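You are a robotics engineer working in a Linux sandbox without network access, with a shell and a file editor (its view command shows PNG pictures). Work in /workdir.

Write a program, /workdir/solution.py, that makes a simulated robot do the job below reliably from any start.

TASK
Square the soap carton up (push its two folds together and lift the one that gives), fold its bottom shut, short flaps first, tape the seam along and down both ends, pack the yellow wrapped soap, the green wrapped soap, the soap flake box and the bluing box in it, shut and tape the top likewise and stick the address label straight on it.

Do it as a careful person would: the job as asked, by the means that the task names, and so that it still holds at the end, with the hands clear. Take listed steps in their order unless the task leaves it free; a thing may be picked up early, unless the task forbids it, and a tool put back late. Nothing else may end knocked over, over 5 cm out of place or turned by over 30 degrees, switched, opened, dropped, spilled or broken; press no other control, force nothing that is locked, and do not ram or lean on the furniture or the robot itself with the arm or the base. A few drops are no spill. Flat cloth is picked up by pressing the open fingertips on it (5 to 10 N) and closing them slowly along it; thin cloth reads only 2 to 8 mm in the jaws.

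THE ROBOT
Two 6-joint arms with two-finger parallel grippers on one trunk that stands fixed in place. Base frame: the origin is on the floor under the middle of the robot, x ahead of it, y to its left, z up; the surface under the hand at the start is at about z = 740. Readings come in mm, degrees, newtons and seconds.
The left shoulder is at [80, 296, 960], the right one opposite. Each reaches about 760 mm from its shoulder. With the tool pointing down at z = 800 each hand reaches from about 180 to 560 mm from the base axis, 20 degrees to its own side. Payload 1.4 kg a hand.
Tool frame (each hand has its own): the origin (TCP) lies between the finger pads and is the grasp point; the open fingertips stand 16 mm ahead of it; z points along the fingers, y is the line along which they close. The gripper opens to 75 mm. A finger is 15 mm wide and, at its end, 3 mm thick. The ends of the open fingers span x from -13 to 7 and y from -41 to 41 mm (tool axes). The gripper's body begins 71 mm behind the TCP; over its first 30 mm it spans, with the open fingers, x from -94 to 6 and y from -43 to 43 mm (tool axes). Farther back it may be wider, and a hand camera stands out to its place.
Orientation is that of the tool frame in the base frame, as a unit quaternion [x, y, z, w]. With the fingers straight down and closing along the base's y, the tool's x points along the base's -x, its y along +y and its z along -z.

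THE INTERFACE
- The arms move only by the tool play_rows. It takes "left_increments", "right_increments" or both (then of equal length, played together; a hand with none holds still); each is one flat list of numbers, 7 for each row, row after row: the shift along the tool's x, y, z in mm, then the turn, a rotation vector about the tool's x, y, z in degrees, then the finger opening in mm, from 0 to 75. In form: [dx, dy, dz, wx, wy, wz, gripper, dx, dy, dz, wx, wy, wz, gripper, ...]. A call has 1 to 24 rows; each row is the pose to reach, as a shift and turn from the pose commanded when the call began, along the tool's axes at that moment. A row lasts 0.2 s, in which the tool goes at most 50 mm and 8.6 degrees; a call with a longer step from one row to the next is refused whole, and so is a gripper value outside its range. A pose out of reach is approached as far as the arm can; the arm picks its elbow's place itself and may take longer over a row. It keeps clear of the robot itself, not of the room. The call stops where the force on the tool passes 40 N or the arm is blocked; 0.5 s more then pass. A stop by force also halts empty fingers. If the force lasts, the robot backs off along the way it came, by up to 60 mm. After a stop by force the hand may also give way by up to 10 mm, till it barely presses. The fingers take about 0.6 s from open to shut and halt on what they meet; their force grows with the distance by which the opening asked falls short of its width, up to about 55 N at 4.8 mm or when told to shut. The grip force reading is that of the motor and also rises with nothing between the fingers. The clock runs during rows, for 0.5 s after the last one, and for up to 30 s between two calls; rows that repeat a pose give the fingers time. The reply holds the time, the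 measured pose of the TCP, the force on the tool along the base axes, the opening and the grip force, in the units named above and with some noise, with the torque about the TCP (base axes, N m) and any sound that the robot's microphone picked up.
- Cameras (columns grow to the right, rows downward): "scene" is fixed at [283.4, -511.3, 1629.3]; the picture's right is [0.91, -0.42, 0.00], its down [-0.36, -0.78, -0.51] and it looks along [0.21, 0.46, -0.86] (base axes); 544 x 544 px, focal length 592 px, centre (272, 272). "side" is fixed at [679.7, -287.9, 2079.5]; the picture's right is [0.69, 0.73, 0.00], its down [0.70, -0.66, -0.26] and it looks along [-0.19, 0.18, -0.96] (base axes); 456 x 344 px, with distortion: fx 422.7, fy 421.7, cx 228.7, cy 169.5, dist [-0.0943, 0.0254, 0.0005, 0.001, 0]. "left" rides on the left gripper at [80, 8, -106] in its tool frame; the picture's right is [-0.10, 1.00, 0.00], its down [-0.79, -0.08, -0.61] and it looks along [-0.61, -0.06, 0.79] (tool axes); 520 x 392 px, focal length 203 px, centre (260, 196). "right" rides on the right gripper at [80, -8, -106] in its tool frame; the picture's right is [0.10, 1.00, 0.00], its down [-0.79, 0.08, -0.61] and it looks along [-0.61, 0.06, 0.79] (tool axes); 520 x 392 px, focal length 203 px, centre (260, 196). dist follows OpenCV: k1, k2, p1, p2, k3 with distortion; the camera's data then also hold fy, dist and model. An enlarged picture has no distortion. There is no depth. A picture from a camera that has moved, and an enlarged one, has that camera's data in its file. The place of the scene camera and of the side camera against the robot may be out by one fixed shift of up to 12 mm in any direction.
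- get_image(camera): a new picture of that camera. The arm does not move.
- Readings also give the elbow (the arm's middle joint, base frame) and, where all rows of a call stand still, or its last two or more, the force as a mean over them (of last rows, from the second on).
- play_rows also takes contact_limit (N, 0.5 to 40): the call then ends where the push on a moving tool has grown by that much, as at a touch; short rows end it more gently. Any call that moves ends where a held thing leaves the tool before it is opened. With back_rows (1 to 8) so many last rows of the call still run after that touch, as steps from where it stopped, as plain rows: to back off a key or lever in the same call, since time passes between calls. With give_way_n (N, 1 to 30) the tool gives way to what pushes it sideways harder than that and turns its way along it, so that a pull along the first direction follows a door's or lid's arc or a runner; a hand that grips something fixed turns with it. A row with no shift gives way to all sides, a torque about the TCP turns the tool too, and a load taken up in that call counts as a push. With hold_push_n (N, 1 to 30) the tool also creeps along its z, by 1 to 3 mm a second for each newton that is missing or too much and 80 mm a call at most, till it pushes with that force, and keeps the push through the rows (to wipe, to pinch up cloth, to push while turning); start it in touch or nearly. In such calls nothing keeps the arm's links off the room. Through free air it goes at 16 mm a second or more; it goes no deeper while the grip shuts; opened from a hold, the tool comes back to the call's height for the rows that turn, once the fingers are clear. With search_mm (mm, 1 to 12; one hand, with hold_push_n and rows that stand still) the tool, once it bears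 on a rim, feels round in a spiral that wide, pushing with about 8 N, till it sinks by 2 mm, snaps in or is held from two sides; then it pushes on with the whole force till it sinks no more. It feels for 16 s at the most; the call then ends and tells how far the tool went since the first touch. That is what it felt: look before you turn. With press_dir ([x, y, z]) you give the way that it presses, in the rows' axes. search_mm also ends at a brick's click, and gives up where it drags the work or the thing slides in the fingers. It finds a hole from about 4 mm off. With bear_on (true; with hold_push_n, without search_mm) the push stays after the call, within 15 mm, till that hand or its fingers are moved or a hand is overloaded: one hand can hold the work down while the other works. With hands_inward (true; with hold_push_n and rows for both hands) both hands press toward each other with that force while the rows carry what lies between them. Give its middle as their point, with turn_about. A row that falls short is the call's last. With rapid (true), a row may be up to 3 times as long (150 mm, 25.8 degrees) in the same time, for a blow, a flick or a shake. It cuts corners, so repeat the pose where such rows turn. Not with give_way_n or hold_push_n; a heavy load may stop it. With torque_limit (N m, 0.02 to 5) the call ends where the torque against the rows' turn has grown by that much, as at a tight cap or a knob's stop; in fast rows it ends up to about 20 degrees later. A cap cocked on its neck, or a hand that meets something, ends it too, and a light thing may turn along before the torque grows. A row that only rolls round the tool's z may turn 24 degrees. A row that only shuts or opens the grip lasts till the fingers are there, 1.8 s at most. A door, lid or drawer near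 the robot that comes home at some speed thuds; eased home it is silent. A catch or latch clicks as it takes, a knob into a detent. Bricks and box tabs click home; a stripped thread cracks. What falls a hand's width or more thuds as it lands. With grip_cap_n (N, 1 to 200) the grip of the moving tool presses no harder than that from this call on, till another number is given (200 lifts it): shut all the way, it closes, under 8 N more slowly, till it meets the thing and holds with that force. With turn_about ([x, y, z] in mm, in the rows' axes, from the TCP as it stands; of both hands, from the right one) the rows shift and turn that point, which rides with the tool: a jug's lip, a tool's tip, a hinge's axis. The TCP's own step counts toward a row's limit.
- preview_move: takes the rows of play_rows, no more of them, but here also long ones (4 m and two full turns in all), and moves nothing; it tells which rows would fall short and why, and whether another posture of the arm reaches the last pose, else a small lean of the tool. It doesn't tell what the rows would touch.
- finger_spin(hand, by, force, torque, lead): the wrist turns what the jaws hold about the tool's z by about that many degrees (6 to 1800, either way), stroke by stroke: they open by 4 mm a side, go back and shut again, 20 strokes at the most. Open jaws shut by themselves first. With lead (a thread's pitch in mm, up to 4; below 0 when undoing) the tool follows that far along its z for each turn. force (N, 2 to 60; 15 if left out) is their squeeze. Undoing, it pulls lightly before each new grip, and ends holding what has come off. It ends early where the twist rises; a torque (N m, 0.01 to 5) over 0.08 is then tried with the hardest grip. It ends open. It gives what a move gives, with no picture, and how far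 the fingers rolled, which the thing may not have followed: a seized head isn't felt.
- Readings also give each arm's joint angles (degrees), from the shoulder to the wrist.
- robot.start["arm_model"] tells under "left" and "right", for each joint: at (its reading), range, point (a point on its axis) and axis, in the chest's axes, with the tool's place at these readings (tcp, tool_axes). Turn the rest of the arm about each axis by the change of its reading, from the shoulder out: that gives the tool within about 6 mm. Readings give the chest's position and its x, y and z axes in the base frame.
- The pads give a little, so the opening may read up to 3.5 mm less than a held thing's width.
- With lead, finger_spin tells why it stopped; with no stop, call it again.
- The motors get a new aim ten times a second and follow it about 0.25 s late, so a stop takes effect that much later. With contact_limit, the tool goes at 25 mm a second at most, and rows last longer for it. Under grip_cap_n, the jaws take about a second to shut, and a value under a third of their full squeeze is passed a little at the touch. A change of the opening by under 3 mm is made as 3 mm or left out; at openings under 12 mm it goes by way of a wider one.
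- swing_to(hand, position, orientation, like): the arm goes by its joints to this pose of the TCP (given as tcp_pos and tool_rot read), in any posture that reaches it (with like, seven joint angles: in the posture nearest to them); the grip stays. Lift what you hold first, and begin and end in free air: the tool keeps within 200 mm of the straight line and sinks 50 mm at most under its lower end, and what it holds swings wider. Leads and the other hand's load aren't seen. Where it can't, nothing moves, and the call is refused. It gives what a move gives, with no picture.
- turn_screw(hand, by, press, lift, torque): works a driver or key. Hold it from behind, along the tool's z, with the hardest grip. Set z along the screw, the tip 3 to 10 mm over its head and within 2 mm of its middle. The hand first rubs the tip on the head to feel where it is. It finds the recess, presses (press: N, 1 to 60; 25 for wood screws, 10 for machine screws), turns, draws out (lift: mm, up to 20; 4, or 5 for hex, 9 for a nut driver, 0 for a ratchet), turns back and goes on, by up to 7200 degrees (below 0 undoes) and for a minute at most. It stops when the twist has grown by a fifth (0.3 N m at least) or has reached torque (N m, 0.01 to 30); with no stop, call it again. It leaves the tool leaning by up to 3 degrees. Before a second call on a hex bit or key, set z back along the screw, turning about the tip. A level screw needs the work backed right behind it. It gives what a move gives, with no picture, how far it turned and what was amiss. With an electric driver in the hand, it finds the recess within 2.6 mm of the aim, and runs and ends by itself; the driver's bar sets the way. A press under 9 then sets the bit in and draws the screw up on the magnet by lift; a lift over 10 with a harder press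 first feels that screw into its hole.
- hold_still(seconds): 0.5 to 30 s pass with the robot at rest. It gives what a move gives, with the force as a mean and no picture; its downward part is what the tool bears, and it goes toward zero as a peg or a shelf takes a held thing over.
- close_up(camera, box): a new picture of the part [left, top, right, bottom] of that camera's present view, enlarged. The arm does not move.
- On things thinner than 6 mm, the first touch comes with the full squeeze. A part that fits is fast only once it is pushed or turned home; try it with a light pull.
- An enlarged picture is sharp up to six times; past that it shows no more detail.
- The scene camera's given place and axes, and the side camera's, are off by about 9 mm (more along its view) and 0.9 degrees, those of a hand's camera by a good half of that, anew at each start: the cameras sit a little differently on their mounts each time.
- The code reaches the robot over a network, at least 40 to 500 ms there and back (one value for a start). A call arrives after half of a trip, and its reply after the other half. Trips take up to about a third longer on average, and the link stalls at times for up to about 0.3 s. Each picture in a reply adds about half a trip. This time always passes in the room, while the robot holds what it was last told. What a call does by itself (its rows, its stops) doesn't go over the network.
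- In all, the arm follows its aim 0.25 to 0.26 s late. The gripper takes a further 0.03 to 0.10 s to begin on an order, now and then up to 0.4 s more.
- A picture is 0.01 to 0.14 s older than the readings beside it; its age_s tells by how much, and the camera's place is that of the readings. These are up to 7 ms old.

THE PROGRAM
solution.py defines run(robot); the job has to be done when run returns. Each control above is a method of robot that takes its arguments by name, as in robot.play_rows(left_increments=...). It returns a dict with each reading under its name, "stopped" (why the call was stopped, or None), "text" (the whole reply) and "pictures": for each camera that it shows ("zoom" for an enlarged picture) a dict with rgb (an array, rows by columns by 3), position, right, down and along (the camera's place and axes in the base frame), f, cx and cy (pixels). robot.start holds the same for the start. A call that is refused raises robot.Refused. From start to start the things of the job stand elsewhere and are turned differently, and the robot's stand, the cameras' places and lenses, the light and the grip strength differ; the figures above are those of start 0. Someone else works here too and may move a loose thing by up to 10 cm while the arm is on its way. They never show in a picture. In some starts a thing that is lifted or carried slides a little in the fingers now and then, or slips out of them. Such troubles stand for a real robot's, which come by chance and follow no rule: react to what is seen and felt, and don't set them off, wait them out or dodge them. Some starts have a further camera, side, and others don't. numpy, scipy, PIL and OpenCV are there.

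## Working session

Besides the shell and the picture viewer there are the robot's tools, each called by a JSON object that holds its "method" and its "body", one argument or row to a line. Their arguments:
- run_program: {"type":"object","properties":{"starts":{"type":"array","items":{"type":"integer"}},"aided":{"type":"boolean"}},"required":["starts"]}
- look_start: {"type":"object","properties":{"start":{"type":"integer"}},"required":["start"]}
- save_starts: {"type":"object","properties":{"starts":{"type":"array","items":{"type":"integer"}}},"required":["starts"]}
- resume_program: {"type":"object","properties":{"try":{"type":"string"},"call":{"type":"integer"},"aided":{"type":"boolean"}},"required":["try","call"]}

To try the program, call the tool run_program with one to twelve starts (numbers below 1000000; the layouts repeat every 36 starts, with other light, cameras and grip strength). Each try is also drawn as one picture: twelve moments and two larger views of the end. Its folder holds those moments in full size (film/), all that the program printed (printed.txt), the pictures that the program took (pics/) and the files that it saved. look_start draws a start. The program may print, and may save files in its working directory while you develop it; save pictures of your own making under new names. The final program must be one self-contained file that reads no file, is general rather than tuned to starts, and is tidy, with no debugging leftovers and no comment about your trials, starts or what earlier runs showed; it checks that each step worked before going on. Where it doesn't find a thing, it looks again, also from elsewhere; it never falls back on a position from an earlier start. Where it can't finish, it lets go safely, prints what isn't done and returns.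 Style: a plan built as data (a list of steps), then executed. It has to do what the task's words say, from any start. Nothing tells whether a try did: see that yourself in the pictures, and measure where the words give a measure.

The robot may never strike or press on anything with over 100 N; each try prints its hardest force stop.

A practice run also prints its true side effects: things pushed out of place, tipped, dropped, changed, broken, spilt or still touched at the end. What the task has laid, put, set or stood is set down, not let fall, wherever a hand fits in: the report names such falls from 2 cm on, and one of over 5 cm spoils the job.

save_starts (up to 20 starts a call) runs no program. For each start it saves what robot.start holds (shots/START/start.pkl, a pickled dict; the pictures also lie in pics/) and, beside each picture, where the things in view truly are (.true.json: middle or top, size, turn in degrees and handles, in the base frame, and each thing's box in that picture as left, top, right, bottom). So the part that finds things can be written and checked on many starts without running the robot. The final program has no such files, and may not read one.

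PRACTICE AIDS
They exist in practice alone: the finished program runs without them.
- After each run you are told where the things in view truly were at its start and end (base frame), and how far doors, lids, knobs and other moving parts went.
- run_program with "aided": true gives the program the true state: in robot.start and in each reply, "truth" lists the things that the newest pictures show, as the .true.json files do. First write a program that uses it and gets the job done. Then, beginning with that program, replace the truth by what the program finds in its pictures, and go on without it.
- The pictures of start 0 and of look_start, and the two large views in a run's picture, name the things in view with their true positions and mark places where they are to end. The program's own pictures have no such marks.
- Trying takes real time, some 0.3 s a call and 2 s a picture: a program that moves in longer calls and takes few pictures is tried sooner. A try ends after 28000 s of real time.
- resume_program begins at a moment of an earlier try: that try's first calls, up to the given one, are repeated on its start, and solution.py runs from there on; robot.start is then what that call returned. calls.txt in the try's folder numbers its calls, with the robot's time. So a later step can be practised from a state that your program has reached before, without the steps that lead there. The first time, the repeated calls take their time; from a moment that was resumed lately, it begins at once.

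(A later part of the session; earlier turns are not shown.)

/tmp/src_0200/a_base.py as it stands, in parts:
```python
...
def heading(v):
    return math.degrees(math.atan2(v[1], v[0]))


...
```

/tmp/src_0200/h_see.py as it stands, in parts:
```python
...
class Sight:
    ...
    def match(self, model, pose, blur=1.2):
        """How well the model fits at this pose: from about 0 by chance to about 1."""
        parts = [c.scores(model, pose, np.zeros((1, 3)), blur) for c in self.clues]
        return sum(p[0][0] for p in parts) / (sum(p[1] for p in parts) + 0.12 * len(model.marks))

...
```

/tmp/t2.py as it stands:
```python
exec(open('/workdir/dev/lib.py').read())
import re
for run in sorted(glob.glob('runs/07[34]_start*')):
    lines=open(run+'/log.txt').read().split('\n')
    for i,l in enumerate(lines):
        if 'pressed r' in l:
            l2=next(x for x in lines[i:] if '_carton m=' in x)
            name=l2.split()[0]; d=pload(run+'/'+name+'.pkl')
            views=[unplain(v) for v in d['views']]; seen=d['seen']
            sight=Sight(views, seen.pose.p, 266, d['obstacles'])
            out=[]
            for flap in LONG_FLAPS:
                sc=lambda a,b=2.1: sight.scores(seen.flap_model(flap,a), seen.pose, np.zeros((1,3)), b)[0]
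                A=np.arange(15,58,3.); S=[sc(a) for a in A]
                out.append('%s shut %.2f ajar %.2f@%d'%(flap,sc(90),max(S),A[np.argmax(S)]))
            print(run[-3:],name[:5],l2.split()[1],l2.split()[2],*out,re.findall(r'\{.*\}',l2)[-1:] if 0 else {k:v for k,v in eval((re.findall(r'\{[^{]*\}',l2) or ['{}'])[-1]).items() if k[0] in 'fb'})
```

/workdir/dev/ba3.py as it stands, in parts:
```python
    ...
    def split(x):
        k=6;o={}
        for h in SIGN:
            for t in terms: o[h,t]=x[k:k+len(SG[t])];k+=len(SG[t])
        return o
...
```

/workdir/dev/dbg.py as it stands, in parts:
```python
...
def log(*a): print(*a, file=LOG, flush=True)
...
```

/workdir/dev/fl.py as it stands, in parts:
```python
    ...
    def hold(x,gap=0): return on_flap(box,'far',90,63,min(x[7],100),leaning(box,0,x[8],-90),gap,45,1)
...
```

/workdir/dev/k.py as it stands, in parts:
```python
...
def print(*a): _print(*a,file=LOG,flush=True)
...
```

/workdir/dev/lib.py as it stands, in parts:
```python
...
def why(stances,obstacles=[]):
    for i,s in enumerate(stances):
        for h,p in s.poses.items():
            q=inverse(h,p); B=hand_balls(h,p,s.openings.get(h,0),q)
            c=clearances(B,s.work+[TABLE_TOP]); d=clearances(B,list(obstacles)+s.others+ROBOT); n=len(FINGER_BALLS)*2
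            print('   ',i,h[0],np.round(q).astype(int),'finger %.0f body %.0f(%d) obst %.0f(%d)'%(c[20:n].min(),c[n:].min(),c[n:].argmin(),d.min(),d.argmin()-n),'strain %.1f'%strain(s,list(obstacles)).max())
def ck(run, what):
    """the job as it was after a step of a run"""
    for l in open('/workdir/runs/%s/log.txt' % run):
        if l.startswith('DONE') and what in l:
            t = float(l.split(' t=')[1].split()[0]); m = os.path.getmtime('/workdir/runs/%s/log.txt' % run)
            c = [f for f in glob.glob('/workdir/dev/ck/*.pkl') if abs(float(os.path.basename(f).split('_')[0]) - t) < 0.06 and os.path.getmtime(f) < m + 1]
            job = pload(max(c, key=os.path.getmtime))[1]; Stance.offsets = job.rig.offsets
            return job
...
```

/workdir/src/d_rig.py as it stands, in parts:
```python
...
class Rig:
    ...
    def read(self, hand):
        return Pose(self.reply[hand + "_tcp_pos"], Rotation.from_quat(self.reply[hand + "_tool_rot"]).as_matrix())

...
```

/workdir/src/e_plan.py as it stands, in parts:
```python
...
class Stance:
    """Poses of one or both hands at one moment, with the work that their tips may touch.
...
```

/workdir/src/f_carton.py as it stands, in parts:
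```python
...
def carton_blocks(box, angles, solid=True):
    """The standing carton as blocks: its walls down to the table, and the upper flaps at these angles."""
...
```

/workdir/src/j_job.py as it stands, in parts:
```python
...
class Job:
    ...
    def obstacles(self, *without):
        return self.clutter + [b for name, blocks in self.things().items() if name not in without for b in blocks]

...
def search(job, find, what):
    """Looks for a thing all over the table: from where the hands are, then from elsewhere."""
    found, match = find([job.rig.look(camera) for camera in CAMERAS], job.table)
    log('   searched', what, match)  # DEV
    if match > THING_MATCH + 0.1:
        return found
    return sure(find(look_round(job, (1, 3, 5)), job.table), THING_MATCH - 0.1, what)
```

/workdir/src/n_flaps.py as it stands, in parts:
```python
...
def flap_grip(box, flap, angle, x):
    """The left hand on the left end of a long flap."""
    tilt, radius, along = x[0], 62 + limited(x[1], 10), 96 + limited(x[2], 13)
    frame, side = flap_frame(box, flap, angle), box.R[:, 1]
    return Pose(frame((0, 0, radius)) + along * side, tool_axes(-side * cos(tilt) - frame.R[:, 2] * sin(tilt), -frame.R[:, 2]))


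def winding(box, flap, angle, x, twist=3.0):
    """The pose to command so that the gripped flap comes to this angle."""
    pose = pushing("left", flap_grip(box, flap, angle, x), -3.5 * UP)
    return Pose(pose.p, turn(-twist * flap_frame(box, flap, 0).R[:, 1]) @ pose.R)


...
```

```bash
cd /workdir && for s in 108 135 136 138 139 140 141 142 131 134 127 125; do echo "== $s"; grep -E "^--- .* tape the|'far': .*'near'|alone l|alone TRUE|pressed l|pressed TRUE|TROUBLE tape" runs/075_start$s/log.txt | sed -E "s/^ +//; s/v[0-9]+_carton m=([0-9.]+) \w+ (\[[^]]*\]) ([0-9.]+) moved [0-9]+ [0-9.]+ /m\1 /; s/top \[[^]]*\] walls [0-9.]+//; s/'[lr][bt]': -?[0-9]+,? ?//g; s/\[\('tape.*//; s/ +/ /g; s/ op .*//; s/ t=[0-9]+ p \[[^]]*\]//; s/'//g; s/TRUE \[[^]]*\]//" | grep -v "^--- .*bottom" | awk '{printf "%s | ", $0} /pressed +yaw|TROUBLE/ {print ""}' | cut -c1-520; done 2>&1 | head -70
```

```text
== 108
m0.29 {far: 44, near: 40} err [2.1 0. 0.5] -1.0  yaw 33.5 {bb: 42, fb: 41, } | pressed l err [ 30.8 -40.8 64.5] [-12.1 -9.8 -0.2] F [-1.5 1. 15.1] | pressed  yaw 33.5 {bb: 90, fb: 90, } | 
m0.19 {far: 90, near: 90} err [0.3 1.6 0.5] -1.1  yaw 33.5 {bb: 90, fb: 90, } | --- 20 tape the top | m0.25 {far: 38, near: 36} err [ 1. -1. 0.2] 0.7  yaw 30.2 {bt: 39, ft: 38, } | alone l err [ 3. -39.4 47.7] [-10. -2. -1.8] F [-4.6 2.9 11.3] | alone  yaw 30.2 {bb: 90, bt: 56, ft: 38, } | pressed l err [ 38.3 -47.2 66. ] [-12.3 -9.6 -0.2] F [ 0.4 -0.6 15.6] | pressed  yaw 28.4 {bt: 90, fb: 90, ft: 90, } | 
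m0.27 {far: 90, near: 90} err [-0.7 -1. 0.2] 1.8  yaw 28.4 {bt: 90, fb: 90, ft: 90, } | 
== 135
m0.35 {far: 42, near: 41} err [-0. -0.4 0.5] -0.5  yaw 34.4 {bb: 42, fb: 42, } | pressed l err [ 32.3 -41.4 66.8] [-12.6 -10.3 -0.1] F [-1.7 1.5 14.3] | pressed  yaw 34.7 {bb: 90, fb: 91, ft: 1, } | 
m0.25 {far: 90, near: 90} err [ 0.1 -0.6 0.5] -0.8  yaw 34.7 {bb: 90, fb: 91, ft: 1, } | --- 20 tape the top | m0.24 {far: 39, near: 39} err [ 0.2 -0.3 0.2] 0.2  yaw 33.9 {bt: 40, ft: 38, } | alone l err [ 36.5 -14. 45.6] [-4.9 -8.8 1.3] F [ 0.9 3.4 10.2] | alone  yaw 37.3 {bb: 90, bt: 39, fb: 90, ft: 40, } | pressed l err [ 41. -36. 75.7] [ -9.7 -11.3 0.6] F [-2.6 2. 20.6] | pressed  yaw 41.3 {bt: 39, fb: 90, ft: 64, } | 
TROUBLE tape the top the long flaps do not go down  | 
m0.25 {far: 37, near: 38} err [ 1. -1.7 0.2] 0.2  yaw 41.3 {bb: 90, bt: 39, fb: 90, ft: 38, } | alone l err [ 32.5 -17.3 50.9] [-5.3 -8.4 1.3] F [ 0.1 1.9 14. ] | alone  yaw 42.9 {bb: 90, bt: 39, fb: 90, ft: 55, } | pressed l err [ 33.6 -53.2 67.7] [-13.3 -9.1 0. ] F [ 0. -0.8 15.9] | pressed  yaw 43.7 {bb: 90, bt: 90, fb: 90, ft: 90, } | 
m0.30 {far: 90, near: 90} err [-1.9 -1.4 0.2] 1.5  yaw 43.7 {bb: 90, bt: 90, fb: 90, ft: 90, } | 
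== 136
m0.44 {far: 41, near: 44} err [-1.4 0.2 0.5] -0.4  yaw 34.5 {bb: 41, fb: 42, } | pressed l err [ 30.6 -40.6 61.7] [-11.9 -9.4 -0.2] F [ 1.1 -0.1 14. ] | pressed  yaw 35.0 {bb: 91, fb: 91, } | 
m0.26 {far: 90, near: 90} err [-2.4 -1.9 0.5] -0.9  yaw 35.0 {bb: 91, fb: 91, } | --- 20 tape the top | m0.25 {far: 39, near: 40} err [1.7 0.6 0.2] -0.0  yaw 33.7 {bt: 40, ft: 37, } | alone l err [ 36.4 -14.9 44.6] [-4.5 -9.5 1.8] F [ 0.4 2. 11.5] | alone  yaw 35.8 {bt: 40, fb: 90, ft: 52, } | pressed l err [ 36.6 -38.7 60.7] [ -9.9 -10.1 0.1] F [-3.3 2.7 14.5] | pressed  yaw 40.3 {bt: 40, fb: 90, ft: 90, } | 
m0.19 {far: 90, near: 90} err [-5.1 6.9 0.2] -0.5  yaw 40.3 {bt: 40, fb: 90, ft: 90, } | TROUBLE tape the top the tape does not run the whole way  | 
pressed l err [ 28.9 -48.9 62.3] [-12.3 -7.9 0.3] F [ 1. -0.1 16.9] | pressed  yaw 40.3 {bb: 90, bt: 89, fb: 90, ft: 90, } | 
== 138
m0.45 {far: 42, near: 42} err [0.7 0.5 0.5] -0.4  yaw 36.4 {bb: 42, fb: 42, } | pressed l err [ 28.2 -43.4 63.9] [-13.3 -8.9 -0.1] F [-0.7 1.6 13.8] | pressed  yaw 36.4 {bb: 91, fb: 91, } | 
m0.27 {far: 90, near: 90} err [-0.6 0.4 0.5] 0.2  yaw 36.4 {bb: 91, fb: 91, } | --- 20 tape the top | m0.33 {far: 37, near: 40} err [ 1.6 -2.3 0.2] 0.2  yaw 30.2 {bb: 90, bt: 40, fb: 90, ft: 37, } | alone l err [ 37.7 -13. 46.8] [-5.7 -8.3 1.5] F [3.5 2.6 8.8] | alone  yaw 31.7 {bb: 90, bt: 60, fb: 90, ft: 40, } | pressed l err [ 45.9 -28.6 62. ] [ -7.8 -11.2 1. ] F [ 1.2 1.7 17.3] | pressed  yaw 39.6 {bb: 90, bt: 40, fb: 90, ft: 38, } | 
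m0.31 {far: 47, near: 39} err [ 3. -2.5 0. ] -0.4  yaw 39.6 {bb: 90, bt: 40, fb: 90, ft: 38, } | TROUBLE tape the top a long flap has escaped the fingers  | 
m0.31 {far: 38, near: 40} err [ 2.5 -2. 0.2] -0.1  yaw 39.6 {bb: 90, bt: 40, fb: 90, ft: 38, } | alone l err [ 19.9 -30.8 56.5] [-9. -5.9 -0.1] F [-3. 4.2 12.3] | alone  yaw 40.0 {bb: 90, bt: 77, fb: 90, ft: 72, } | pressed l err [ 15.3 -50.4 65.3] [-13.1 -5. -0.7] F [-3. 2.9 16.2] | pressed  yaw 38.0 {bb: 90, bt: 90, fb: 90, ft: 40, } | 
m0.32 {far: 40, near: 90} err [ 1.5 -2.5 0.2] 0.3  yaw 38.0 {bb: 90, bt: 90, fb: 90, ft: 40, } | TROUBLE tape the top a long flap has escaped the fingers  | 
m0.37 {far: 40, near: 51} err [ 1.5 -1. 0.2] 0.3  yaw 38.0 {bb: 90, bt: 52, fb: 90, ft: 40, } | pressed l err [ 29.1 -46.1 66.2] [-12.6 -7.9 -0.1] F [-1. 4.3 15. ] | pressed  yaw 38.4 {bb: 90, bt: 90, fb: 90, ft: 90, } | 
== 139
m0.37 {far: 41, near: 39} err [ 1. -2.3 0.5] -1.3  yaw 34.0 {bb: 42, fb: 42, } | alone l err [ 4.2 -28. 39.5] [-8.4 -2.4 -0.7] F [-1.2 -1.5 11.3] | alone  yaw 31.6 {bb: 42, fb: 42, ft: -2, } | pressed l err [ 19.8 -38.4 71.1] [-12.9 -6.6 -0.6] F [-0.5 3.4 19.6] | pressed  yaw 27.8 {bb: 42, fb: 49, } | 
m0.29 {far: 90, near: 49} err [2.4 1.1 0.2] -0.7  yaw 27.8 {bb: 42, fb: 49, } | TROUBLE tape the bottom a long flap has escaped the fingers  | 
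m0.34 {far: 32, near: 41} err [ 0.1 -3.1 0.5] -0.6  yaw 27.8 {bb: 42, fb: 42, } | alone l err [ 31. -10.4 38.8] [-4.4 -9. 0.8] F [ 2.7 -1.1 10.6] | alone  yaw 29.1 {bb: 42, bt: -1, fb: 42, ft: 1, } | pressed l err [ 38.4 -26.8 69. ] [ -9. -12.1 0.3] F [-1.7 1. 17.3] | pressed  yaw 32.4 {bb: 50, fb: 42, } | 
m0.23 {far: 90, near: 42} err [-1.4 -3.4 0.5] -1.3  yaw 32.4 {bb: 50, fb: 42, } | TROUBLE tape the bottom a long flap has escaped the fingers  | 
m0.33 {far: 41, near: 42} err [-0.1 -3.6 0.5] 0.1  yaw 32.4 {bb: 42, fb: 42, } | pressed l err [ 30.7 -39.4 65.5] [-12. -9.7 0.1] F [-0.4 -0.9 15.8] | pressed  yaw 32.4 {bb: 90, fb: 90, ft: 1, } | 
m0.23 {far: 90, near: 90} err [ 1.4 -0.4 0.5] -0.9  yaw 32.4 {bb: 90, fb: 90, ft: 1, } | TROUBLE tape the bottom the tape does not run the whole way  | 
pressed l err [ 19.3 -27.5 64.4] [-9.2 -7.1 0.1] F [-1.2 2.3 19.7] | pressed  yaw 32.4 {bb: 90, fb: 90, } | 
--- 20 tape the top | m0.20 {far: 38, near: 34} err [-1.2 -0.1 0.2] 0.5  yaw 33.2 {bt: 26, ft: 38, } | alone l err [ 5.9 -38.8 43.6] [-9.3 -3.6 -2.8] F [-4.1 -1.9 10.1] | alone  yaw 31.6 {bb: 90, bt: -14, ft: 65, } | pressed l err [ 35.6 -43.3 64.3] [-10.5 -9.7 -0.7] F [-1. -0.4 18. ] | pressed  yaw 30.4 {bb: 90, bt: -3, ft: 90, } | 
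m0.21 {far: 90, near: 90} err [-0.9 -2. 0.2] 2.7  yaw 30.4 {bb: 90, bt: -3, ft: 90, } | TROUBLE tape the top the carton is not to be seen as it should stand  | 
pressed l err [ 32.7 -40.3 64.8] [-10. -9.2 0.1] F [-1.2 -0.7 17.6] | pressed  yaw 32.4 {bb: 90, bt: -3, fb: 90, ft: 90, } | 
TROUBLE tape the top the tape does not run the whole way  | 
pressed l err [ 32.6 -40.2 65.3] [-9.9 -9.3 0.2] F [-2.2 0.8 17.6] | pressed  yaw 33.7 {bb: 90, bt: -3, fb: 90, ft: 90, } | 
TROUBLE tape the top the tape does not run the whole way  | 
== 140
m0.36 {far: 42, near: 40} err [ 1.1 -0.3 0.5] -0.5  yaw 34.7 {bb: 42, fb: 42, } | pressed l err [ 33.5 -39.8 64.3] [-12.4 -9.9 0. ] F [ 0.1 -0.9 16. ] | pressed  yaw 34.7 {bb: 90, fb: 91, } | 
m0.24 {far: 90, near: 90} err [3.4 3.1 0.5] -1.6  yaw 34.7 {bb: 90, fb: 91, } | TROUBLE tape the bottom the tape does not run the whole way  | 
pressed l err [ 21.6 -27. 64.9] [-9.9 -7.3 0.1] F [-3.2 4.2 18.8] | pressed  yaw 35.5 {bb: 91, bt: 1, fb: 91, } | 
--- 20 tape the top | m0.20 {far: 39, near: 47} err [-0.1 -0.7 0.2] -0.0  yaw 32.7 {bt: 38, fb: 90, ft: 38, } | pressed l err [ 39.6 -45.2 65.6] [-11.9 -10. 0.1] F [ 0.4 1.8 15. ] | pressed  yaw 33.1 {bb: 90, bt: 90, fb: 90, ft: 89, } | 
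== 141
m0.36 {far: 43, near: 41} err [ 1.7 -1.3 0.5] -0.6  yaw 33.5 {bb: 42, fb: 42, } | pressed l err [ 30.9 -40.9 65.7] [-12.3 -10.1 -0.2] F [-1. 1.3 14.8] | pressed  yaw 33.5 {bb: 90, fb: 91, ft: 1, } | 
m0.21 {far: 90, near: 90} err [-1. 2.5 0.5] 0.6  yaw 33.5 {bb: 90, fb: 91, ft: 1, } | TROUBLE tape the bottom the tape does not run the whole way  | 
pressed l err [ 20.2 -27.1 66.3] [-9.7 -7.4 0.1] F [-2. 1.9 19.8] | pressed  yaw 34.0 {bb: 91, bt: 1, fb: 91, } | 
--- 20 tape the top | m0.35 {far: 36, near: 37} err [-0.3 -0.3 0.2] 0.6  yaw 36.1 {bt: 39, fb: 90, ft: 38, } | alone l err [ 39.4 -13.2 45.9] [-4.7 -9.3 1.5] F [-0.8 3.6 9. ] | alone  yaw 37.3 {bt: 39, fb: 90, ft: 45, } | pressed l err [ 33.5 -51.3 66.9] [-12.7 -9.1 -0.3] F [-1.7 -0.1 14.9] | pressed  yaw 38.9 {bt: 90, fb: 90, ft: 90, } | 
m0.39 {far: 90, near: 90} err [-0.3 -1.3 0.2] 0.6  yaw 38.9 {bt: 90, fb: 90, ft: 90, } | 
== 142
m0.22 {far: 41, near: 42} err [ 2.7 -5.3 0.5] -0.6  yaw 34.6 {bb: 43, fb: 42, } | m0.22 {far: 42, near: 42} err [ 2.5 -5. 0.5] -0.6  yaw 34.6 {bb: 43, fb: 42, } | pressed l err [ 32.1 -39.8 70. ] [-12.3 -10. 0.2] F [ 1.7 0. 16.8] | pressed  yaw 34.1 {bb: 90, fb: 90, } | 
m0.22 {far: 90, near: 90} err [-1.8 1.2 0.5] -0.1  yaw 34.1 {bb: 90, fb: 90, } | --- 20 tape the top | m0.17 {far: 36, near: 41} err [ 1.1 -4.6 0.2] 0.7  yaw 35.4 {bt: 40, ft: 38, } | alone l err [ 39.3 -11.5 46.9] [-5.2 -8.7 1.6] F [ 2.3 3.5 12.1] | alone  yaw 37.4 {bb: 90, bt: 62, fb: 90, ft: 39, } | pressed l err [ 38.7 -39.9 74.5] [-10.2 -11.2 0.3] F [-3.4 2.1 18.8] | pressed  yaw 42.3 {bt: 40, fb: 90, ft: 77, } | 
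TROUBLE tape the top the long flaps do not go down  | 
m0.27 {far: 43, near: 38} err [ 1.1 -0. 0.2] -0.1  yaw 42.3 {bb: 90, bt: 40, fb: 90, ft: 42, } | alone l err [ -1.4 -43.7 50.5] [-10.7 -2.3 -1.6] F [-3.3 -0.1 11.4] | alone  yaw 41.9 {bb: 90, bt: 44, fb: 90, ft: 55, } | pressed l err [ 17.8 -55.1 78.2] [-14.4 -4.9 -1.3] F [-1.8 4.7 19.2] | pressed  yaw 38.2 {bb: 90, bt: 66, fb: 90, ft: 42, } | 
TROUBLE tape the top the long flaps do not go down  | 
m0.26 {far: 43, near: 38} err [0.3 1.2 0.2] -0.7  yaw 38.2 {bb: 90, bt: 40, fb: 90, ft: 42, } | alone l err [ 0.1 -41.7 50.2] [-10.5 -1.9 -2.2] F [-3.3 -1.7 12.1] | alone  yaw 37.0 {bb: 90, bt: 43, fb: 90, ft: 65, } | pressed l err [ 24.8 -49.9 77.5] [-13.8 -6.2 -0.6] F [-1.1 4.7 20.5] | pressed  yaw 31.7 {bb: 90, bt: 70, fb: 90, ft: 42, } | 
TROUBLE tape the top the long flaps do not go down  | 
m0.29 {far: 42, near: 38} err [ 0. -0.7 0.2] -0.2  yaw 31.7 {bb: 90, bt: 40, fb: 90, ft: 42, } | alone l err [ 2.2 -40. 50.2] [-10.1 -2.1 -2. ] F [-3.2 -0.1 12.8] | alone  yaw 30.8 {bb: 90, bt: 53, fb: 90, ft: 42, } | pressed l err [ 23. -47.2 76.4] [-13.2 -5.6 -1. ] F [-1.4 2.8 19.5] | pressed  yaw 25.8 {bb: 90, bt: 71, fb: 90, ft: 42, } | 
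TROUBLE tape the top the long flaps do not go down  | 
== 131
m0.42 {far: 42, near: 43} err [1.2 0.5 0.5] -0.1  yaw 35.1 {bb: 42, fb: 42, } | pressed l err [ 30.9 -40.1 63.6] [-11.7 -9.6 -0.3] F [ 1.9 0.1 14.5] | pressed  yaw 35.5 {bb: 90, fb: 91, ft: 1, } | 
m0.27 {far: 90, near: 90} err [ 1.2 -0.8 0.5] -0.2  yaw 35.5 {bb: 90, fb: 91, ft: 1, } | --- 20 tape the top | m0.24 {far: 39, near: 40} err [0.4 1.5 0.2] -0.6  yaw 37.6 {bb: 90, bt: 40, ft: 38, } | alone l err [ 33.5 -18.3 47.9] [-5.4 -9. 1.1] F [-1. 3.8 12.1] | alone  yaw 38.4 {bb: 90, bt: 40, fb: 90, ft: 56, } | pressed l err [ 33.3 -50.8 62.3] [-13. -8.9 -0.4] F [-0.5 -0.5 14.4] | pressed  yaw 40.8 {bb: 90, bt: 90, fb: 90, ft: 90, } | 
m0.28 {far: 90, near: 90} err [-0.6 -1. 0.2] 0.9  yaw 40.8 {bb: 90, bt: 90, fb: 90, ft: 90, } | 
== 134
m0.27 {far: 42, near: 42} err [ 2.5 -0.4 0.5] -0.6  yaw 33.5 {bb: 42, fb: 42, } | pressed l err [ 29.4 -40.4 66. ] [-12.3 -9.7 -0.3] F [-0.8 1.7 15.1] | pressed  yaw 33.9 {bb: 90, fb: 91, } | 
m0.22 {far: 90, near: 90} err [-1. -1.8 0.5] -0.7  yaw 33.9 {bb: 90, fb: 91, } | --- 20 tape the top | m0.21 {far: 37, near: 41} err [ 1.5 -1.5 0.2] -0.0  yaw 37.6 {bb: 90, bt: 41, ft: 38, } | alone l err [ 25.7 -24.8 55.8] [-7.7 -7.1 -0.2] F [-2.4 2.1 14.5] | alone  yaw 37.6 {bt: 81, fb: 90, ft: 68, } | pressed l err [ 21.7 -49.7 65.4] [-13.3 -5.2 -1.1] F [-2.5 1.9 17.9] | pressed  yaw 35.2 {bb: 90, bt: 90, ft: 39, } | 
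m0.25 {far: 90, near: 90} err [ 3.1 -1.3 0.2] -0.7  yaw 35.2 {bb: 90, bt: 90, ft: 39, } | TROUBLE tape the top the tape does not run the whole way  | 
pressed l err [ 34.3 -40. 65.8] [-10.4 -9.2 -0.5] F [ 0. 1.3 18.7] | pressed  yaw 29.8 {bb: 90, bt: 90, fb: 90, ft: 90, } | 
== 127
m0.26 {far: 43, near: 42} err [-0.8 -0.8 0.5] 0.0  yaw 33.1 {bb: 43, fb: 42, } | pressed l err [ 30.3 -40.1 67.5] [-12.1 -10. -0.5] F [ 0. -0.7 15.9] | pressed  yaw 33.1 {bb: 90, fb: 91, } | 
m0.17 {far: 90, near: 90} err [-3. 4.2 0.5] 0.5  yaw 33.1 {bb: 90, fb: 91, } | --- 20 tape the top | m0.23 {far: 36, near: 39} err [-5.8 -1.6 0.2] -0.9  yaw 33.1 {bt: 38, ft: 39, } | alone l err [ 38. -14.7 47.1] [-4.9 -9.5 1.4] F [ 0.5 1.8 10.4] | alone  yaw 33.1 {bt: 39, fb: 90, ft: 49, } | pressed l err [ 35.3 -49. 67.3] [-12.5 -9.5 -0.6] F [-2.7 1.9 15.2] | pressed  yaw 35.2 {bt: 90, fb: 90, ft: 89, } | 
m0.25 {far: 90, near: 90} err [-1.6 4.4 0.2] 2.1  yaw 35.2 {bt: 90, fb: 90, ft: 89, } | 
```

```bash
cd /workdir && export OMP_NUM_THREADS=1 OPENBLAS_NUM_THREADS=1 && sed -i 's#runs/07\[34\]_start\*#runs/075_start*#' /tmp/t2.py && python3 /tmp/t2.py | sed "s/'[bf]b': 9[01],* *//g" | cut -c1-120 | grep -v "{}$" ; sed -n 1,166p src/h_see.py | grep -n "def \|class "
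```

```text
108 v0878 m=0.27 slr far shut 65.57 ajar 12.61@24 near shut 57.15 ajar 48.57@30 {'bt': 90, 'ft': 90}
125 v0962 m=0.31 slr far shut 49.90 ajar 28.11@54 near shut 38.19 ajar 8.20@39 {'bt': 90, 'ft': 90}
127 v1293 m=0.25 slr far shut 25.23 ajar 6.08@36 near shut 52.34 ajar 17.11@57 {'bt': 90, 'ft': 89}
131 v0453 m=0.27 slr far shut 48.88 ajar 41.45@48 near shut 51.83 ajar 40.94@36 {'ft': 1}
131 v1231 m=0.28 slr far shut 47.86 ajar 20.29@48 near shut 44.46 ajar 21.37@36 {'bt': 90, 'ft': 90}
134 v0921 m=0.25 slr far shut 12.50 ajar 22.90@39 near shut 34.50 ajar 22.24@18 {'bt': 90, 'ft': 39}
134 v1047 m=0.30 slr far shut 46.11 ajar 9.87@30 near shut 43.12 ajar 25.12@18 {'bt': 90, 'ft': 90}
135 v0342 m=0.25 slr far shut 79.06 ajar 43.34@51 near shut 57.34 ajar 17.21@36 {'ft': 1}
135 v0950 m=0.18 slr far shut 8.53 ajar 71.04@39 near shut 7.86 ajar 59.34@39 {'bt': 39, 'ft': 38}
135 v0977 m=0.30 slr far shut 46.35 ajar 11.90@51 near shut 55.26 ajar 26.08@30 {'bt': 90, 'ft': 90}
136 v0891 m=0.19 slr far shut 28.10 ajar 23.54@51 near shut 14.16 ajar 18.69@33 {'bt': 40, 'ft': 90}
136 v1031 m=0.33 slr far shut 19.95 ajar 18.56@51 near shut 26.35 ajar 20.81@30 {'bt': 89, 'ft': 90}
138 v0938 m=0.31 slr far shut 2.59 ajar 30.84@36 near shut 9.11 ajar 66.42@39 {'bt': 40, 'ft': 38}
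138 v0976 m=0.32 slr far shut 24.84 ajar 58.32@39 near shut 55.48 ajar 42.89@30 {'bt': 90, 'ft': 40}
138 v1006 m=0.40 slr far shut 67.75 ajar 41.28@48 near shut 73.16 ajar 40.83@39 {'bt': 90, 'ft': 90}
139 v0380 m=0.29 slr far shut 27.49 ajar 50.20@42 near shut 9.10 ajar 38.35@48 {'bb': 42, 'fb': 49}
139 v0420 m=0.23 slr far shut -1.56 ajar 20.66@30 near shut 10.19 ajar 34.23@42 {'bb': 50, 'fb': 42}
139 v0443 m=0.23 slr far shut 19.51 ajar 15.74@30 near shut 32.90 ajar 25.02@21 {'ft': 1}
139 v1101 m=0.21 slr far shut 21.54 ajar 19.00@57 near shut 9.02 ajar 4.12@15 {'bt': -3, 'ft': 90}
139 v1286 m=0.15 slr far shut 12.31 ajar 21.79@27 near shut 4.08 ajar 15.15@15 {'bt': -3, 'ft': 90}
139 v1445 m=0.13 slr far shut 8.87 ajar 25.06@30 near shut 2.05 ajar 16.86@15 {'bt': -3, 'ft': 90}
140 v0500 m=0.32 slr far shut 31.84 ajar 40.28@51 near shut 44.23 ajar 39.93@15 {'bt': 1, }
140 v1070 m=0.31 slr far shut 55.74 ajar 16.06@45 near shut 76.14 ajar 19.26@45 {'bt': 90, 'ft': 89}
141 v0415 m=0.21 slr far shut 47.34 ajar 29.99@54 near shut 36.41 ajar 3.26@18 {'ft': 1}
141 v0531 m=0.40 slr far shut 44.45 ajar 31.07@54 near shut 48.57 ajar 35.68@36 {'bt': 1, }
141 v1110 m=0.39 slr far shut 75.90 ajar 31.16@51 near shut 85.62 ajar 25.44@36 {'bt': 90, 'ft': 90}
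142 v0963 m=0.20 slr far shut 10.97 ajar 93.39@42 near shut 22.07 ajar 80.35@39 {'bt': 40, 'ft': 42}
142 v0998 m=0.18 slr far shut 0.15 ajar 71.10@42 near shut 11.26 ajar 78.60@39 {'bt': 40, 'ft': 42}
142 v1033 m=0.23 slr far shut 0.65 ajar 73.00@42 near shut 17.85 ajar 92.42@39 {'bt': 40, 'ft': 42}
142 v1065 m=0.24 slr far shut 7.03 ajar 73.66@42 near shut 14.27 ajar 77.96@39 {'bt': 40, 'ft': 42}
14:def chroma(rgb):
19:def coloured(rgb, cast, colour):
25:def hidden(eye, points, blocks):
34:def mosaic(views, colour, grid, screens=(), other=False):
43:class Model:
46:    def __init__(self, blocks, spacing, outlined=None):
54:    def add(self, marks):
58:    def add_line(self, a, b):
64:    def add_circle(self, centre, radius):
68:    def add_spots(self, colour, weight, xs, ys, zs):
72:class Clues:
75:    def __init__(self, view, place, radius, screens):
93:    def blurred(self, image, mm):
97:    def map(self, channel, blur):
107:    def scores(self, model, pose, shifts, blur):
129:class Sight:
132:    def __init__(self, views, place, radius, screens=()):
137:    def scores(self, model, pose, shifts, blur):
140:    def match(self, model, pose, blur=1.2):
145:    def best_near(self, model, pose, reach, swing, step, count=1):
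160:    def fit(self, model, guess, reach, swing):
```

```bash
cd /workdir && export OMP_NUM_THREADS=1 OPENBLAS_NUM_THREADS=1 && cat > /tmp/t4.py <<'EOF'
exec(open('/workdir/dev/lib.py').read())
for s in (142,138):
    job=ck('075_start%d'%s,"fold the top's short")
    box=job.carton.pose; print(s,box.p,heading(box.R[:,0]))
    for flap,x in (('far',(19.6,-3.7,-0.8)),('near',(16,6.8,7))):
        others = carton_blocks(box, {f: angle for f, angle in job.carton.upper.items() if f != flap})
        for a in (70,76,82):
            xx=np.r_[x,a]
            print(flap,a); why([Stance({"left": flap_grip(box, flap, a, xx)}, others, {"left": 4}), Stance({"left": winding(box, flap, a, xx)})], job.obstacles('carton'))
EOF
python3 /tmp/t4.py
```

```text
142 [ 429.5 -192.5  792.2] 35.435254579434286
far 70
    0 l [ 61  47 125 -75 115 -68] finger 9 body 12(0) obst 23(24) strain 1.9
    1 l [ 62  50 125 -72 116 -70] finger 79 body 66(9) obst 10(24) strain 3.9
far 76
    0 l [ 62  51 124 -80 116 -74] finger 3 body 6(0) obst 7(24) strain 6.5
    1 l [ 62  54 124 -77 117 -77] finger 71 body 56(9) obst -3(24) strain 17.1
far 82
    0 l [ 62  55 122 -84 117 -81] finger -5 body 2(0) obst -4(24) strain 17.6
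    1 l [ 63  58 122 -82 118 -83] finger 62 body 47(9) obst -9(24) strain 22.5
near 70
    0 l [ 43  47 127 -78  63  68] finger 9 body 22(2) obst 42(16) strain 3.0
    1 l [ 43  49 127 -75  63  70] finger 82 body 68(11) obst 34(16) strain 0.0
near 76
    0 l [ 42  51 125 -82  62  74] finger 6 body 18(2) obst 42(16) strain 9.0
    1 l [ 42  53 126 -79  62  77] finger 73 body 59(11) obst 36(16) strain 5.1
near 82
    0 l [ 42  55 124 -86  61  81] finger -1 body 15(2) obst 42(16) strain 15.6
    1 l [ 42  58 124 -84  61  84] finger 64 body 49(11) obst 37(16) strain 11.7
138 [ 403.2 -210.   792.2] 35.4572640903142
far 70
    0 l [ 66  47 124 -74 120 -67] finger 9 body 12(0) obst 13(24) strain 1.9
    1 l [ 66  50 124 -71 120 -70] finger 80 body 67(9) obst -1(24) strain 15.2
far 76
    0 l [ 67  51 122 -78 121 -74] finger 3 body 6(0) obst -5(24) strain 19.4
    1 l [ 67  54 123 -76 122 -76] finger 72 body 57(9) obst -19(24) strain 32.9
far 82
    0 l [ 67  56 121 -83 122 -81] finger -5 body 2(0) obst -22(24) strain 36.1
    1 l [ 67  58 121 -81 122 -83] finger 64 body 48(9) obst -29(24) strain 42.9
near 70
    0 l [ 48  46 128 -79  68  69] finger 9 body 22(2) obst 15(16) strain 4.4
    1 l [ 47  49 129 -76  67  71] finger 81 body 67(11) obst 9(16) strain 5.4
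near 76
    0 l [ 47  50 127 -83  67  75] finger 6 body 18(2) obst 16(16) strain 11.1
    1 l [ 47  53 127 -81  66  77] finger 72 body 58(11) obst 10(16) strain 7.0
near 82
    0 l [ 46  55 126 -88  66  81] finger -1 body 15(2) obst 16(16) strain 17.8
    1 l [ 46  57 126 -85  66  84] finger 63 body 48(11) obst 11(16) strain 13.6
```

```bash
cd /workdir && for s in 139 140 141; do echo "== $s"; awk '/^--- 10 /{p=1} /^DONE 10/{p=0} p' runs/075_start$s/log.txt | grep -E "far hold|gun (wall|over|mid|off|wall2|half|bottom|c1|cut)|^  tape|STOP|TROUBLE" | sed -E "s/^ +//; s/ +/ /g; s/gun err \[[^]]*\]//; s/ op [0-9.]+//; s/TRUE//" | cut -c1-200 | awk '/^gun/{printf "%s | ", $0; next} {print}' | sed 's/gun //g' | cut -c1-900; done
```

```text
== 139
TROUBLE tape the bottom a long flap has escaped the fingers [('tape', 2593), ('press_flaps_shut', 2367)]
STOP ['stopped in row 3 (left hand): the held thing left the tool; the commanded pose is now the measured one']
TROUBLE tape the bottom a long flap has escaped the fingers [('tape', 2593), ('press_flaps_shut', 2367)]
far hold [ 64.6 35.8 50.7 -61.1] 0.0
wall t=476 [ -0.5 -135.2 -55.3] r  | over t=480 [-10.2 -84.7 8.8] r  | mid t=485 [ -2.1 -21.9 7. ] rr   [ 414.1 -177.9 876. ] yaw 32.4 | off t=501 [ -5.4 120.3 11.5] rrrrr  | wall2 t=503 [-27.6 79.8 12.9] rrrrr  | half t=504 [-24.4 67.6 10.1] rrrrr  | off t=509 [ -6.6 110.8 11.1] rrrrrr  | wall2 t=511 [-24.1 79.5 11.3] rrrrrrr  | half t=512 [-23.3 68.7 10.2] rrrrrrr  | bottom t=514 [-23.1 62.5 6.7] rrrrrrr   [ 418.6 -175.9 876. ] yaw 33.2 | c1 t=517 [ 8.7 118.5 3.5] rrrrrrrr   [ 418.2 -175.9 876. ] yaw 33.2 | cut t=522 [ 2.6 57.9 61.2] rrrrrrrr   [ 412.7 -172.9 876. ] yaw 32.4 | tape s [-99 -99 -99 -99 -99 -99 -99 -99 -99 -99 -99 -99] l [ 32 40 45 44 46 46 43 27 -99 -99 -1 -3] r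 [-99 -99 -99 -99 -99 -99 -99 -99 -99 -99 -99 -99]
TROUBLE tape the bottom the tape does not run the whole way [('tape', 2603)]
far hold [ 62.4 35.9 46.2 -61.9] 0.0
wall t=596 [ 0.5 -136.7 -55.3] rrrrrrrrs  | over t=600 [ -6.9 -90. 11.1] rr  | mid t=605 [ -0.3 -21.6 10.1] rrrr   [ 412.7 -173.9 876. ] yaw 32.4 | off t=621 [ 1.2 140.2 -12.4] rrrrrrr  | wall2 t=623 [ -5.7 122.6 -9. ] rrrrrrrr  | half t=624 [ -2.8 123.7 -33.8] rrrrrrrrr  | bottom t=626 [ -2.9 124.2 -55.2] rrrrrrrrrr   [ 423.5 -173.2 876. ] yaw 36.5 | c1 t=628 [ 0.9 160.8 -54.5] rrrrrrrrrr   [ 423.2 -173.8 876. ] yaw 36.5 | cut t=634 [ 2.2 59.2 67.5] rrrrrrrrrrs   [ 422.5 -173.2 876. ] yaw 36.5 | tape s [-99 -99 -99 -99 -99 -99 -99 -99 -99 -99 -99 -99] l [ 24 32 41 44 45 48 46 31 -99 -99 88 84] r [-99 -99 -99 -99 -99 -99 -99 -99 -99 -99 -99 -99]
== 140
far hold [ 63.6 35.5 48.8 -61.6] 0.0
wall t=417 [ 0. -134.2 -55.2]  | over t=421 [-10.4 -82.9 10.4] rr  | mid t=426 [ -1.5 -23.4 9.4] rrr   [ 414.1 -170.1 876. ] yaw 34.7 | off t=443 [ 0.1 140. -13.9] rrrrrsr  | wall2 t=445 [ -4.4 128.6 -11.4] rrrrrsrr  | half t=446 [ -1.1 129.4 -36. ] rrrrrsrrr  | bottom t=448 [ -0.4 130.1 -55.8] rrrrrsrrr   [ 416.1 -170.9 876. ] yaw 36.0 | c1 t=451 [ 0.5 161.3 -55.8] rrrrrsrrr   [ 416.1 -170.9 876. ] yaw 36.0 | cut t=457 [ 2.8 56.9 66.1] rrrrrsrrrs   [ 415.8 -170.6 876. ] yaw 36.0 | tape s [ 64 65 62 64 61 62 -1 32 73 75 -99 -99] l [ 12 17 24 27 29 31 -2 17 -99 -99 94 86] r [-99 -99 -99 -99 -99 -99 -99 -99 -99 -99 -99 -99]
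TROUBLE tape the bottom the tape does not run the whole way [('tape', 2603)]
far hold [ 62. 36. 46. -62.] 0.0
wall t=536 [ 1. -137.5 -54.7] rrrrrsrrrsr  | over t=540 [ -9.8 -87.3 10.8] rr  | mid t=546 [ -1. -21.1 9.5] rrrr   [ 419.9 -168.8 876. ] yaw 35.5 | off t=562 [ 1.3 138.2 -14.1] rrrrrrr  | wall2 t=564 [ -5.7 123.5 -10.5] rrrrrrrr  | half t=566 [ -2.5 124.6 -36.9] rrrrrrrrr  | bottom t=567 [ -2.1 125.4 -57.1] rrrrrrrrrr   [ 424.6 -170.5 876. ] yaw 38.1 | c1 t=571 [ 1.5 158.4 -54.3] rrrrrrrrrr   [ 424.6 -170.5 876. ] yaw 38.1 | cut t=577 [ 0.4 58.9 62.4] rrrrrrrrrrs   [ 424.6 -170.1 876. ] yaw 38.1 | tape s [ 64 64 60 63 62 60 63 64 68 70 -99 -99] l [ 18 14 20 26 29 31 30 22 -99 -99 88 85] r [-99 -99 -99 -99 -99 -99 -99 -99 -99 -99 -99 -99]
== 141
far hold [ 62. 36. 46. -62.] 0.0
wall t=454 [ 0.5 -136.6 -55.6]  | over t=458 [ -8.3 -88.4 9.9] r  | mid t=464 [ -0.6 -21.7 8.5] rrr   [ 420.9 -176.7 876. ] yaw 33.5 | off t=479 [ 1.3 138. -12.3] rrrrsr  | wall2 t=481 [ -4.9 126.3 -12. ] rrrrsrr  | half t=482 [ -0.6 126.5 -36.9] rrrrsrrr  | bottom t=484 [ -0.6 127.2 -57.9] rrrrsrrrr   [ 421.5 -177.1 876. ] yaw 34.0 | c1 t=486 [ 0.9 158.1 -55.1] rrrrsrrrr   [ 421.5 -177.1 876. ] yaw 34.0 | cut t=492 [ 0.6 59.3 63. ] rrrrsrrrrs   [ 421.5 -177.1 876. ] yaw 34.0 | tape s [ 50 52 53 52 52 53 0 51 62 55 -99 -99] l [ 17 21 28 35 39 40 1 40 -99 -99 90 79] r [-99 -99 -99 -99 -99 -99 -99 -99 -99 -99 -99 -99]
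TROUBLE tape the bottom the tape does not run the whole way [('tape', 2603)]
far hold [ 62. 36. 46. -62.] 0.0
wall t=565 [ 0.9 -133.3 -55.3] rrrrsrrrrs  | over t=569 [ -8.4 -80.8 9.7] rr  | mid t=574 [ -1.5 -19.2 7.4] rrrr   [ 422.5 -176.5 876. ] yaw 34.0 | off t=590 [ 1.7 142.7 -16.5] rrrrrrr  | wall2 t=592 [ -6.3 127. -13.2] rrrrrrrr  | half t=593 [ -3.1 127.9 -39.5] rrrrrrrrr  | bottom t=594 [ -2.7 128.5 -59.3] rrrrrrrrr   [ 424. -177.2 876. ] yaw 34.8 | c1 t=597 [ 1. 163.3 -57. ] rrrrrrrrr   [ 424. -177.2 876. ] yaw 34.8 | cut t=603 [ 1.2 58.1 62.5] rrrrrrrrrs   [ 424. -177.2 876. ] yaw 34.8 | tape s [ 48 51 52 52 51 53 54 53 64 59 -99 -99] l [ 15 20 26 34 39 40 40 40 -99 -99 90 87] r [-99 -99 -99 -99 -99 -99 -99 -99 -99 -99 -99 -99]
```

```bash
cd /workdir && cat > /tmp/t5.py <<'EOF'
import re,glob,sys
for run in sorted(glob.glob('runs/07[45]_start*')):
    rec=None
    for l in open(run+'/log.txt'):
        if l.startswith('--- '): step=l.split()[-1]
        if 'far hold' in l: hold=re.sub(r' +',' ',l.strip()[9:]); rec={}
        m=re.match(r'\s+gun (\w+) t=\d+ \[(.*?)\] op ([\d.]+) (\w*)',l)
        if m and rec is not None:
            rec.setdefault(m[1],([float(v) for v in m[2].split()],m[4],l))
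            if m[1]=='cut':
                f=lambda k:'%s %3.0f %4.0f %3.0f%s'%(k[0],*rec[k][0],'S' if 's' in rec[k][1] else ' ')
                g=re.search(r'gun err \[(.*?)\]',rec['mid'][2]); y=re.search(r'yaw (\S+)',rec['mid'][2])
                print(run[7]+run[-3:],step[:3],hold.replace('. ',' ')[:24].ljust(24),y and y[1],*[f(k) for k in ('mid','end','drop','off')],g and re.sub(' +',' ',g[1])); rec=None
EOF
python3 /tmp/t5.py
```

```text
4123 bot [ 61 43.5 39.8 -58.3] 0. 33.3 m  -0  -21   8  e   2  109  12  d  -2  151  -8  o   2  140 -15   1.3 -4.1 -3.1
4123 top [ 60 40 40 -60.] 0.0     37.5 m   1  -22  10  e   3  108  13  d  -3  152  -7  o   0  140 -15   1.8 -3.5 -2.6
4124 bot [ 77.2 43.3 40.3 -38.7]  32.4 m  -0  -21   8  e   3  109  12  d  -2  150  -9  o   3  139 -15   0.2 -3.1 -3.4
4124 top [ 60 40 40 -60.] 0.0     34.4 m   0  -20   9  e  -1  107  11  d  -5  157  -8  o  -0  144 -15  -20.7 -2.8 -2.1
4124 top [ 60 40 40 -60.] 7.6     41.0 m  -0  -18   7  e   3  111  10  d  -4  155  -9  o   2  143 -16   2.7 -2.8 -5.1
4125 bot [ 59.9 40.7 39.7 -59.8]  33.3 m  -2  -23  10  e   3  110  13  d  -2  152   1  o   0  140 -12  -0.9 -4.5 -1.2
4125 top [ 60 40 40 -60.] 0.0     37.4 m   2  -26  11  e   5  112  15  d  -6  156  -9  o  -4  144 -19  -0.7 -3.6 -0.4
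4126 bot [ 46.6 46.7 46.1 -56.3]  34.7 m  -1  -22   8  e   1  111  12  d  -4  152  -9  o   0  141 -14   2.1 -1.9 -3.2
4126 top [ 63 39.5 42.5 -59.5] 0. 33.4 m  -2  -23  10  e   2  109  12  d  -4  148  -6  o  -0  136 -13   0.2 -2.1 -3. 
4129 bot [ 60 40 40 -60.] 0.0     39.6 m   0  -23  11  e   2  111  12  d  -3  154  -7  o   1  142 -13   7.9 -2.6 -0.4
4129 top [ 60 40 40 -60.] 0.0     34.3 m   3  -24  13  e   4  111  15  d   0  153  -1  o   3  140  -7   5.7 -3.5 2.1
4130 bot [ 51.1 46.3 47.4 -53.3]  33.2 m   1  -20  10  e   0  110  12  d  -9  150  -8  o   3  148 -11   5.8 -2.5 -0.2
4130 top [ 61.6 39.3 41.2 -59.8]  34.8 m   1  -22  12  e   2  109  14  d  -4  151  -3  o   3  140 -10   6.3 -2.3 1. 
4131 bot [ 60 40 40 -60.] 0.0     35.4 m  -2  -22   8  e   4  110  13  d  -2  154  -6  o  -1  141 -14   4.6 -4. -3.2
4132 bot [ 60 40 40 -60.] 0.0     34.5 m  -0  -21   9  e   3  109  13  d  -4  151  -7  o   1  139 -13  -1.7 -2.2 -2. 
4133 bot [ 33.3 73.3 64.7 -82 ] 5 32.6 m   1  -21  10  e   1  109  12  d  -2  158  -7  o   1  146 -13   4.4 -3. -1.4
4133 top [ 62.5 38.9 42.8 -59.8]  32.9 m  -1  -19   9  e   1  109  11  d  -4  156  -7  o  -2  141 -14   4.2 -1.9 -3.5
4134 bot [ 60 40 40 -60.] 0.0     36.2 m   0  -22  11  e   4  112  14  d  -4  152  -6  o  -0  141 -11   5.1 -1.9 0.5
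4134 top [ 60 40 40 -60.] 0.8     35.8 m   0  -23  12S e   1  110  15S d  -4  156  -4S o  -0  145 -11S  3.2 -1.5 0.4
4134 top [ 60 40 40 -60.] 6.9     37.4 m   2  -23  12S e   3  111  15S d  -6  153  -5S o  -0  142 -10S  3.5 -1.5 0.3
4134 top [ 60 40 40 -60.] 7.4     38.3 m  -2  -18   8S e   4  112  13S d  -7  149  -8S o  -1  138 -14S  3.8 -1.4 -3.1
4134 top [ 60 40 40 -60.] 10.0    38.3 m   0  -20  10S e   4  112  14S d  -7  148  -7S o  -1  138 -15S  4. -1.2 -1.4
5108 bot [ 64.1 35.6 49.9 -61.4]  33.5 m  -2  -23   8  e   0  108  11  d  -2  154  -8  o   4  144 -15   3.6 -2.2 -3.5
5108 top [ 62.2 35.8 46.3 -62 ] 0 28.4 m   0  -20   9  e   1  108  11  d  -2  156  -7  o   2  143 -12   5.2 -1.9 -3.2
5125 bot [ 62 36 46 -62.] 0.0     34.8 m  -1  -24  11  e   2  110  14  d  -4  149  -6  o   2  139 -10   0.1 -4.9 -0.9
5125 top [ 62 36 46 -62.] 2.8     36.9 m   1  -23  12  e   5  112  14  d  -3  151  -3  o   2  140 -12  -0.8 -3.5 -0.6
5127 bot [ 63 35.9 47.9 -61.6] 0. 33.1 m  -1  -24  11  e   2  112  12  d -14  130  -3  o   2  136 -10   4.5 -2.1 -0.5
5127 top [ 62 36 46 -62.] 0.0     35.2 m   3  -24  13  e   3  110  14  d  -4  149  -4  o   1  138 -11   2.3 -1.4 0.2
5131 bot [ 62 36 46 -62.] 0.0     35.5 m  -0  -21   8  e   4  111  13  d  -4  153  -8  o   1  141 -15   4.4 -3.9 -2.4
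5131 top [ 62 36 46 -62.] 12.5    40.8 m   2  -22  12  e   3  112  16  d  -5  154  -4  o  -1  140 -11   5.1 -3.4 -0.7
5134 bot [ 62 36 46 -62.] 0.0     33.9 m  -5  -19   6  e   5  111  11  d  -5  152 -11  o  -0  140 -16   5.3 -1.8 -4.2
5134 top [ 62 36 46 -62.] 0.0     35.2 m  -4  -18   6S e   6  112  12S d  -3  153  -8S o  -0  141 -15S  2. -1.1 -5.4
5134 top [ 60 27.4 48.5 -67.1] 0. 29.8 m  -2  -20   7  e   4  114  11  d  -4  150  -8  o   0  138 -18   2.8 -2.7 -3.5
5135 bot [ 62 36 46 -62.] 0.0     34.7 m   2  -24  12  e   1  108  15  d  -3  153  -5  o   2  143 -10   0.8 -3.7 0.3
5135 top [ 62 36 46 -62.] 21.3    43.7 m   1  -23  13  e   2  109  15  d  -5  153  -4  o   1  142 -10  -0.5 -3. 0.5
5136 bot [ 62 36 46 -62.] 0.0     35.0 m  -2  -19   6  e   2  109  10  d  -2  154  -9  o   0  143 -17  -0.5 -3.2 -5.1
5136 top [ 62 36 46 -62.] 5.3     40.3 m  -2  -22   8  e   2  109  12  d  -3  144  -6  o   1  134 -14  -0.3 -2.5 -3.5
5136 top [ 62 36 46 -62.] 12.3    40.3 m  -2  -18   6  e   3  109  10  d  -3  154  -9  o   2  143 -16   3.3 -2.7 -6.7
5138 bot [ 62 36 46 -62.] 0.0     36.4 m   1  -21  10  e   2  111  14  d  -2  153  -8  o   1  139 -12   4.4 -3.8 -1.8
5138 top [ 62 36 46 -62.] 16.3    38.4 m   1  -24  10  e   4  112  13  d  -2  154  -4  o  -2  138 -14   0.8 -4.6 -2.4
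5139 bot [ 64.6 35.8 50.7 -61.1]  32.4 m  -2  -22   7  e   1  108  11  d -16  122  11  o  -5  120  12  -2.6 -5.2 -4.4
5139 bot [ 62.4 35.9 46.2 -61.9]  32.4 m  -0  -22  10  e   2  107  13  d -17  121  15  o   1  140 -12   1.5 -5.1 -1.1
5139 top [ 62 36 46 -62.] 0.0     30.4 m  -2  -20   9S e   2  110  12S d  -3  151  -5S o   1  140 -14S  0.8 -5.1 -2.8
5139 top [ 62 36 46 -62.] 0.0     32.4 m  -0  -22  10S e   2  110  12S d  -2  158  -4S o   2  146 -13S  2.5 -5.2 -2.2
5139 top [ 62 36 46 -62.] 0.0     33.7 m  -0  -21  10S e   0  107  13S d  -3  159  -4S o   2  148 -10S  3.3 -5.1 -1.4
5140 bot [ 63.6 35.5 48.8 -61.6]  34.7 m  -2  -23   9  e   1  107  12S d  -3  152  -7S o   0  140 -14S -0.8 -4. -2.6
5140 bot [ 62 36 46 -62.] 0.0     35.5 m  -1  -21  10  e   2  109  13  d  -4  150  -8  o   1  138 -14   3.7 -3.5 -2.9
5140 top [ 62 36 46 -62.] 0.0     33.1 m   0  -22   9  e   2  110  12  d  -3  154  -6  o   3  142 -13   0.2 -4.3 -3.3
5141 bot [ 62 36 46 -62.] 0.0     33.5 m  -1  -22   8  e   2  108  12S d  -3  151 -10S o   1  138 -12S -1. -3.2 -2.8
5141 bot [ 62 36 46 -62.] 0.0     34.0 m  -2  -19   7  e   3  109  11  d  -4  153 -10  o   2  143 -16   4. -3.1 -4. 
5141 top [ 62 36 46 -62.] 6.5     38.9 m  -1  -20   8  e   3  111  11  d  -5  154  -8  o   0  142 -16   1.8 -2.6 -4.3
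5142 bot [ 62.7 35.9 47.2 -61.8]  34.1 m  -1  -25  11  e   3  109  14  d -14  134  -3  o   1  139 -12   1.3 -3.1 -0.9
```

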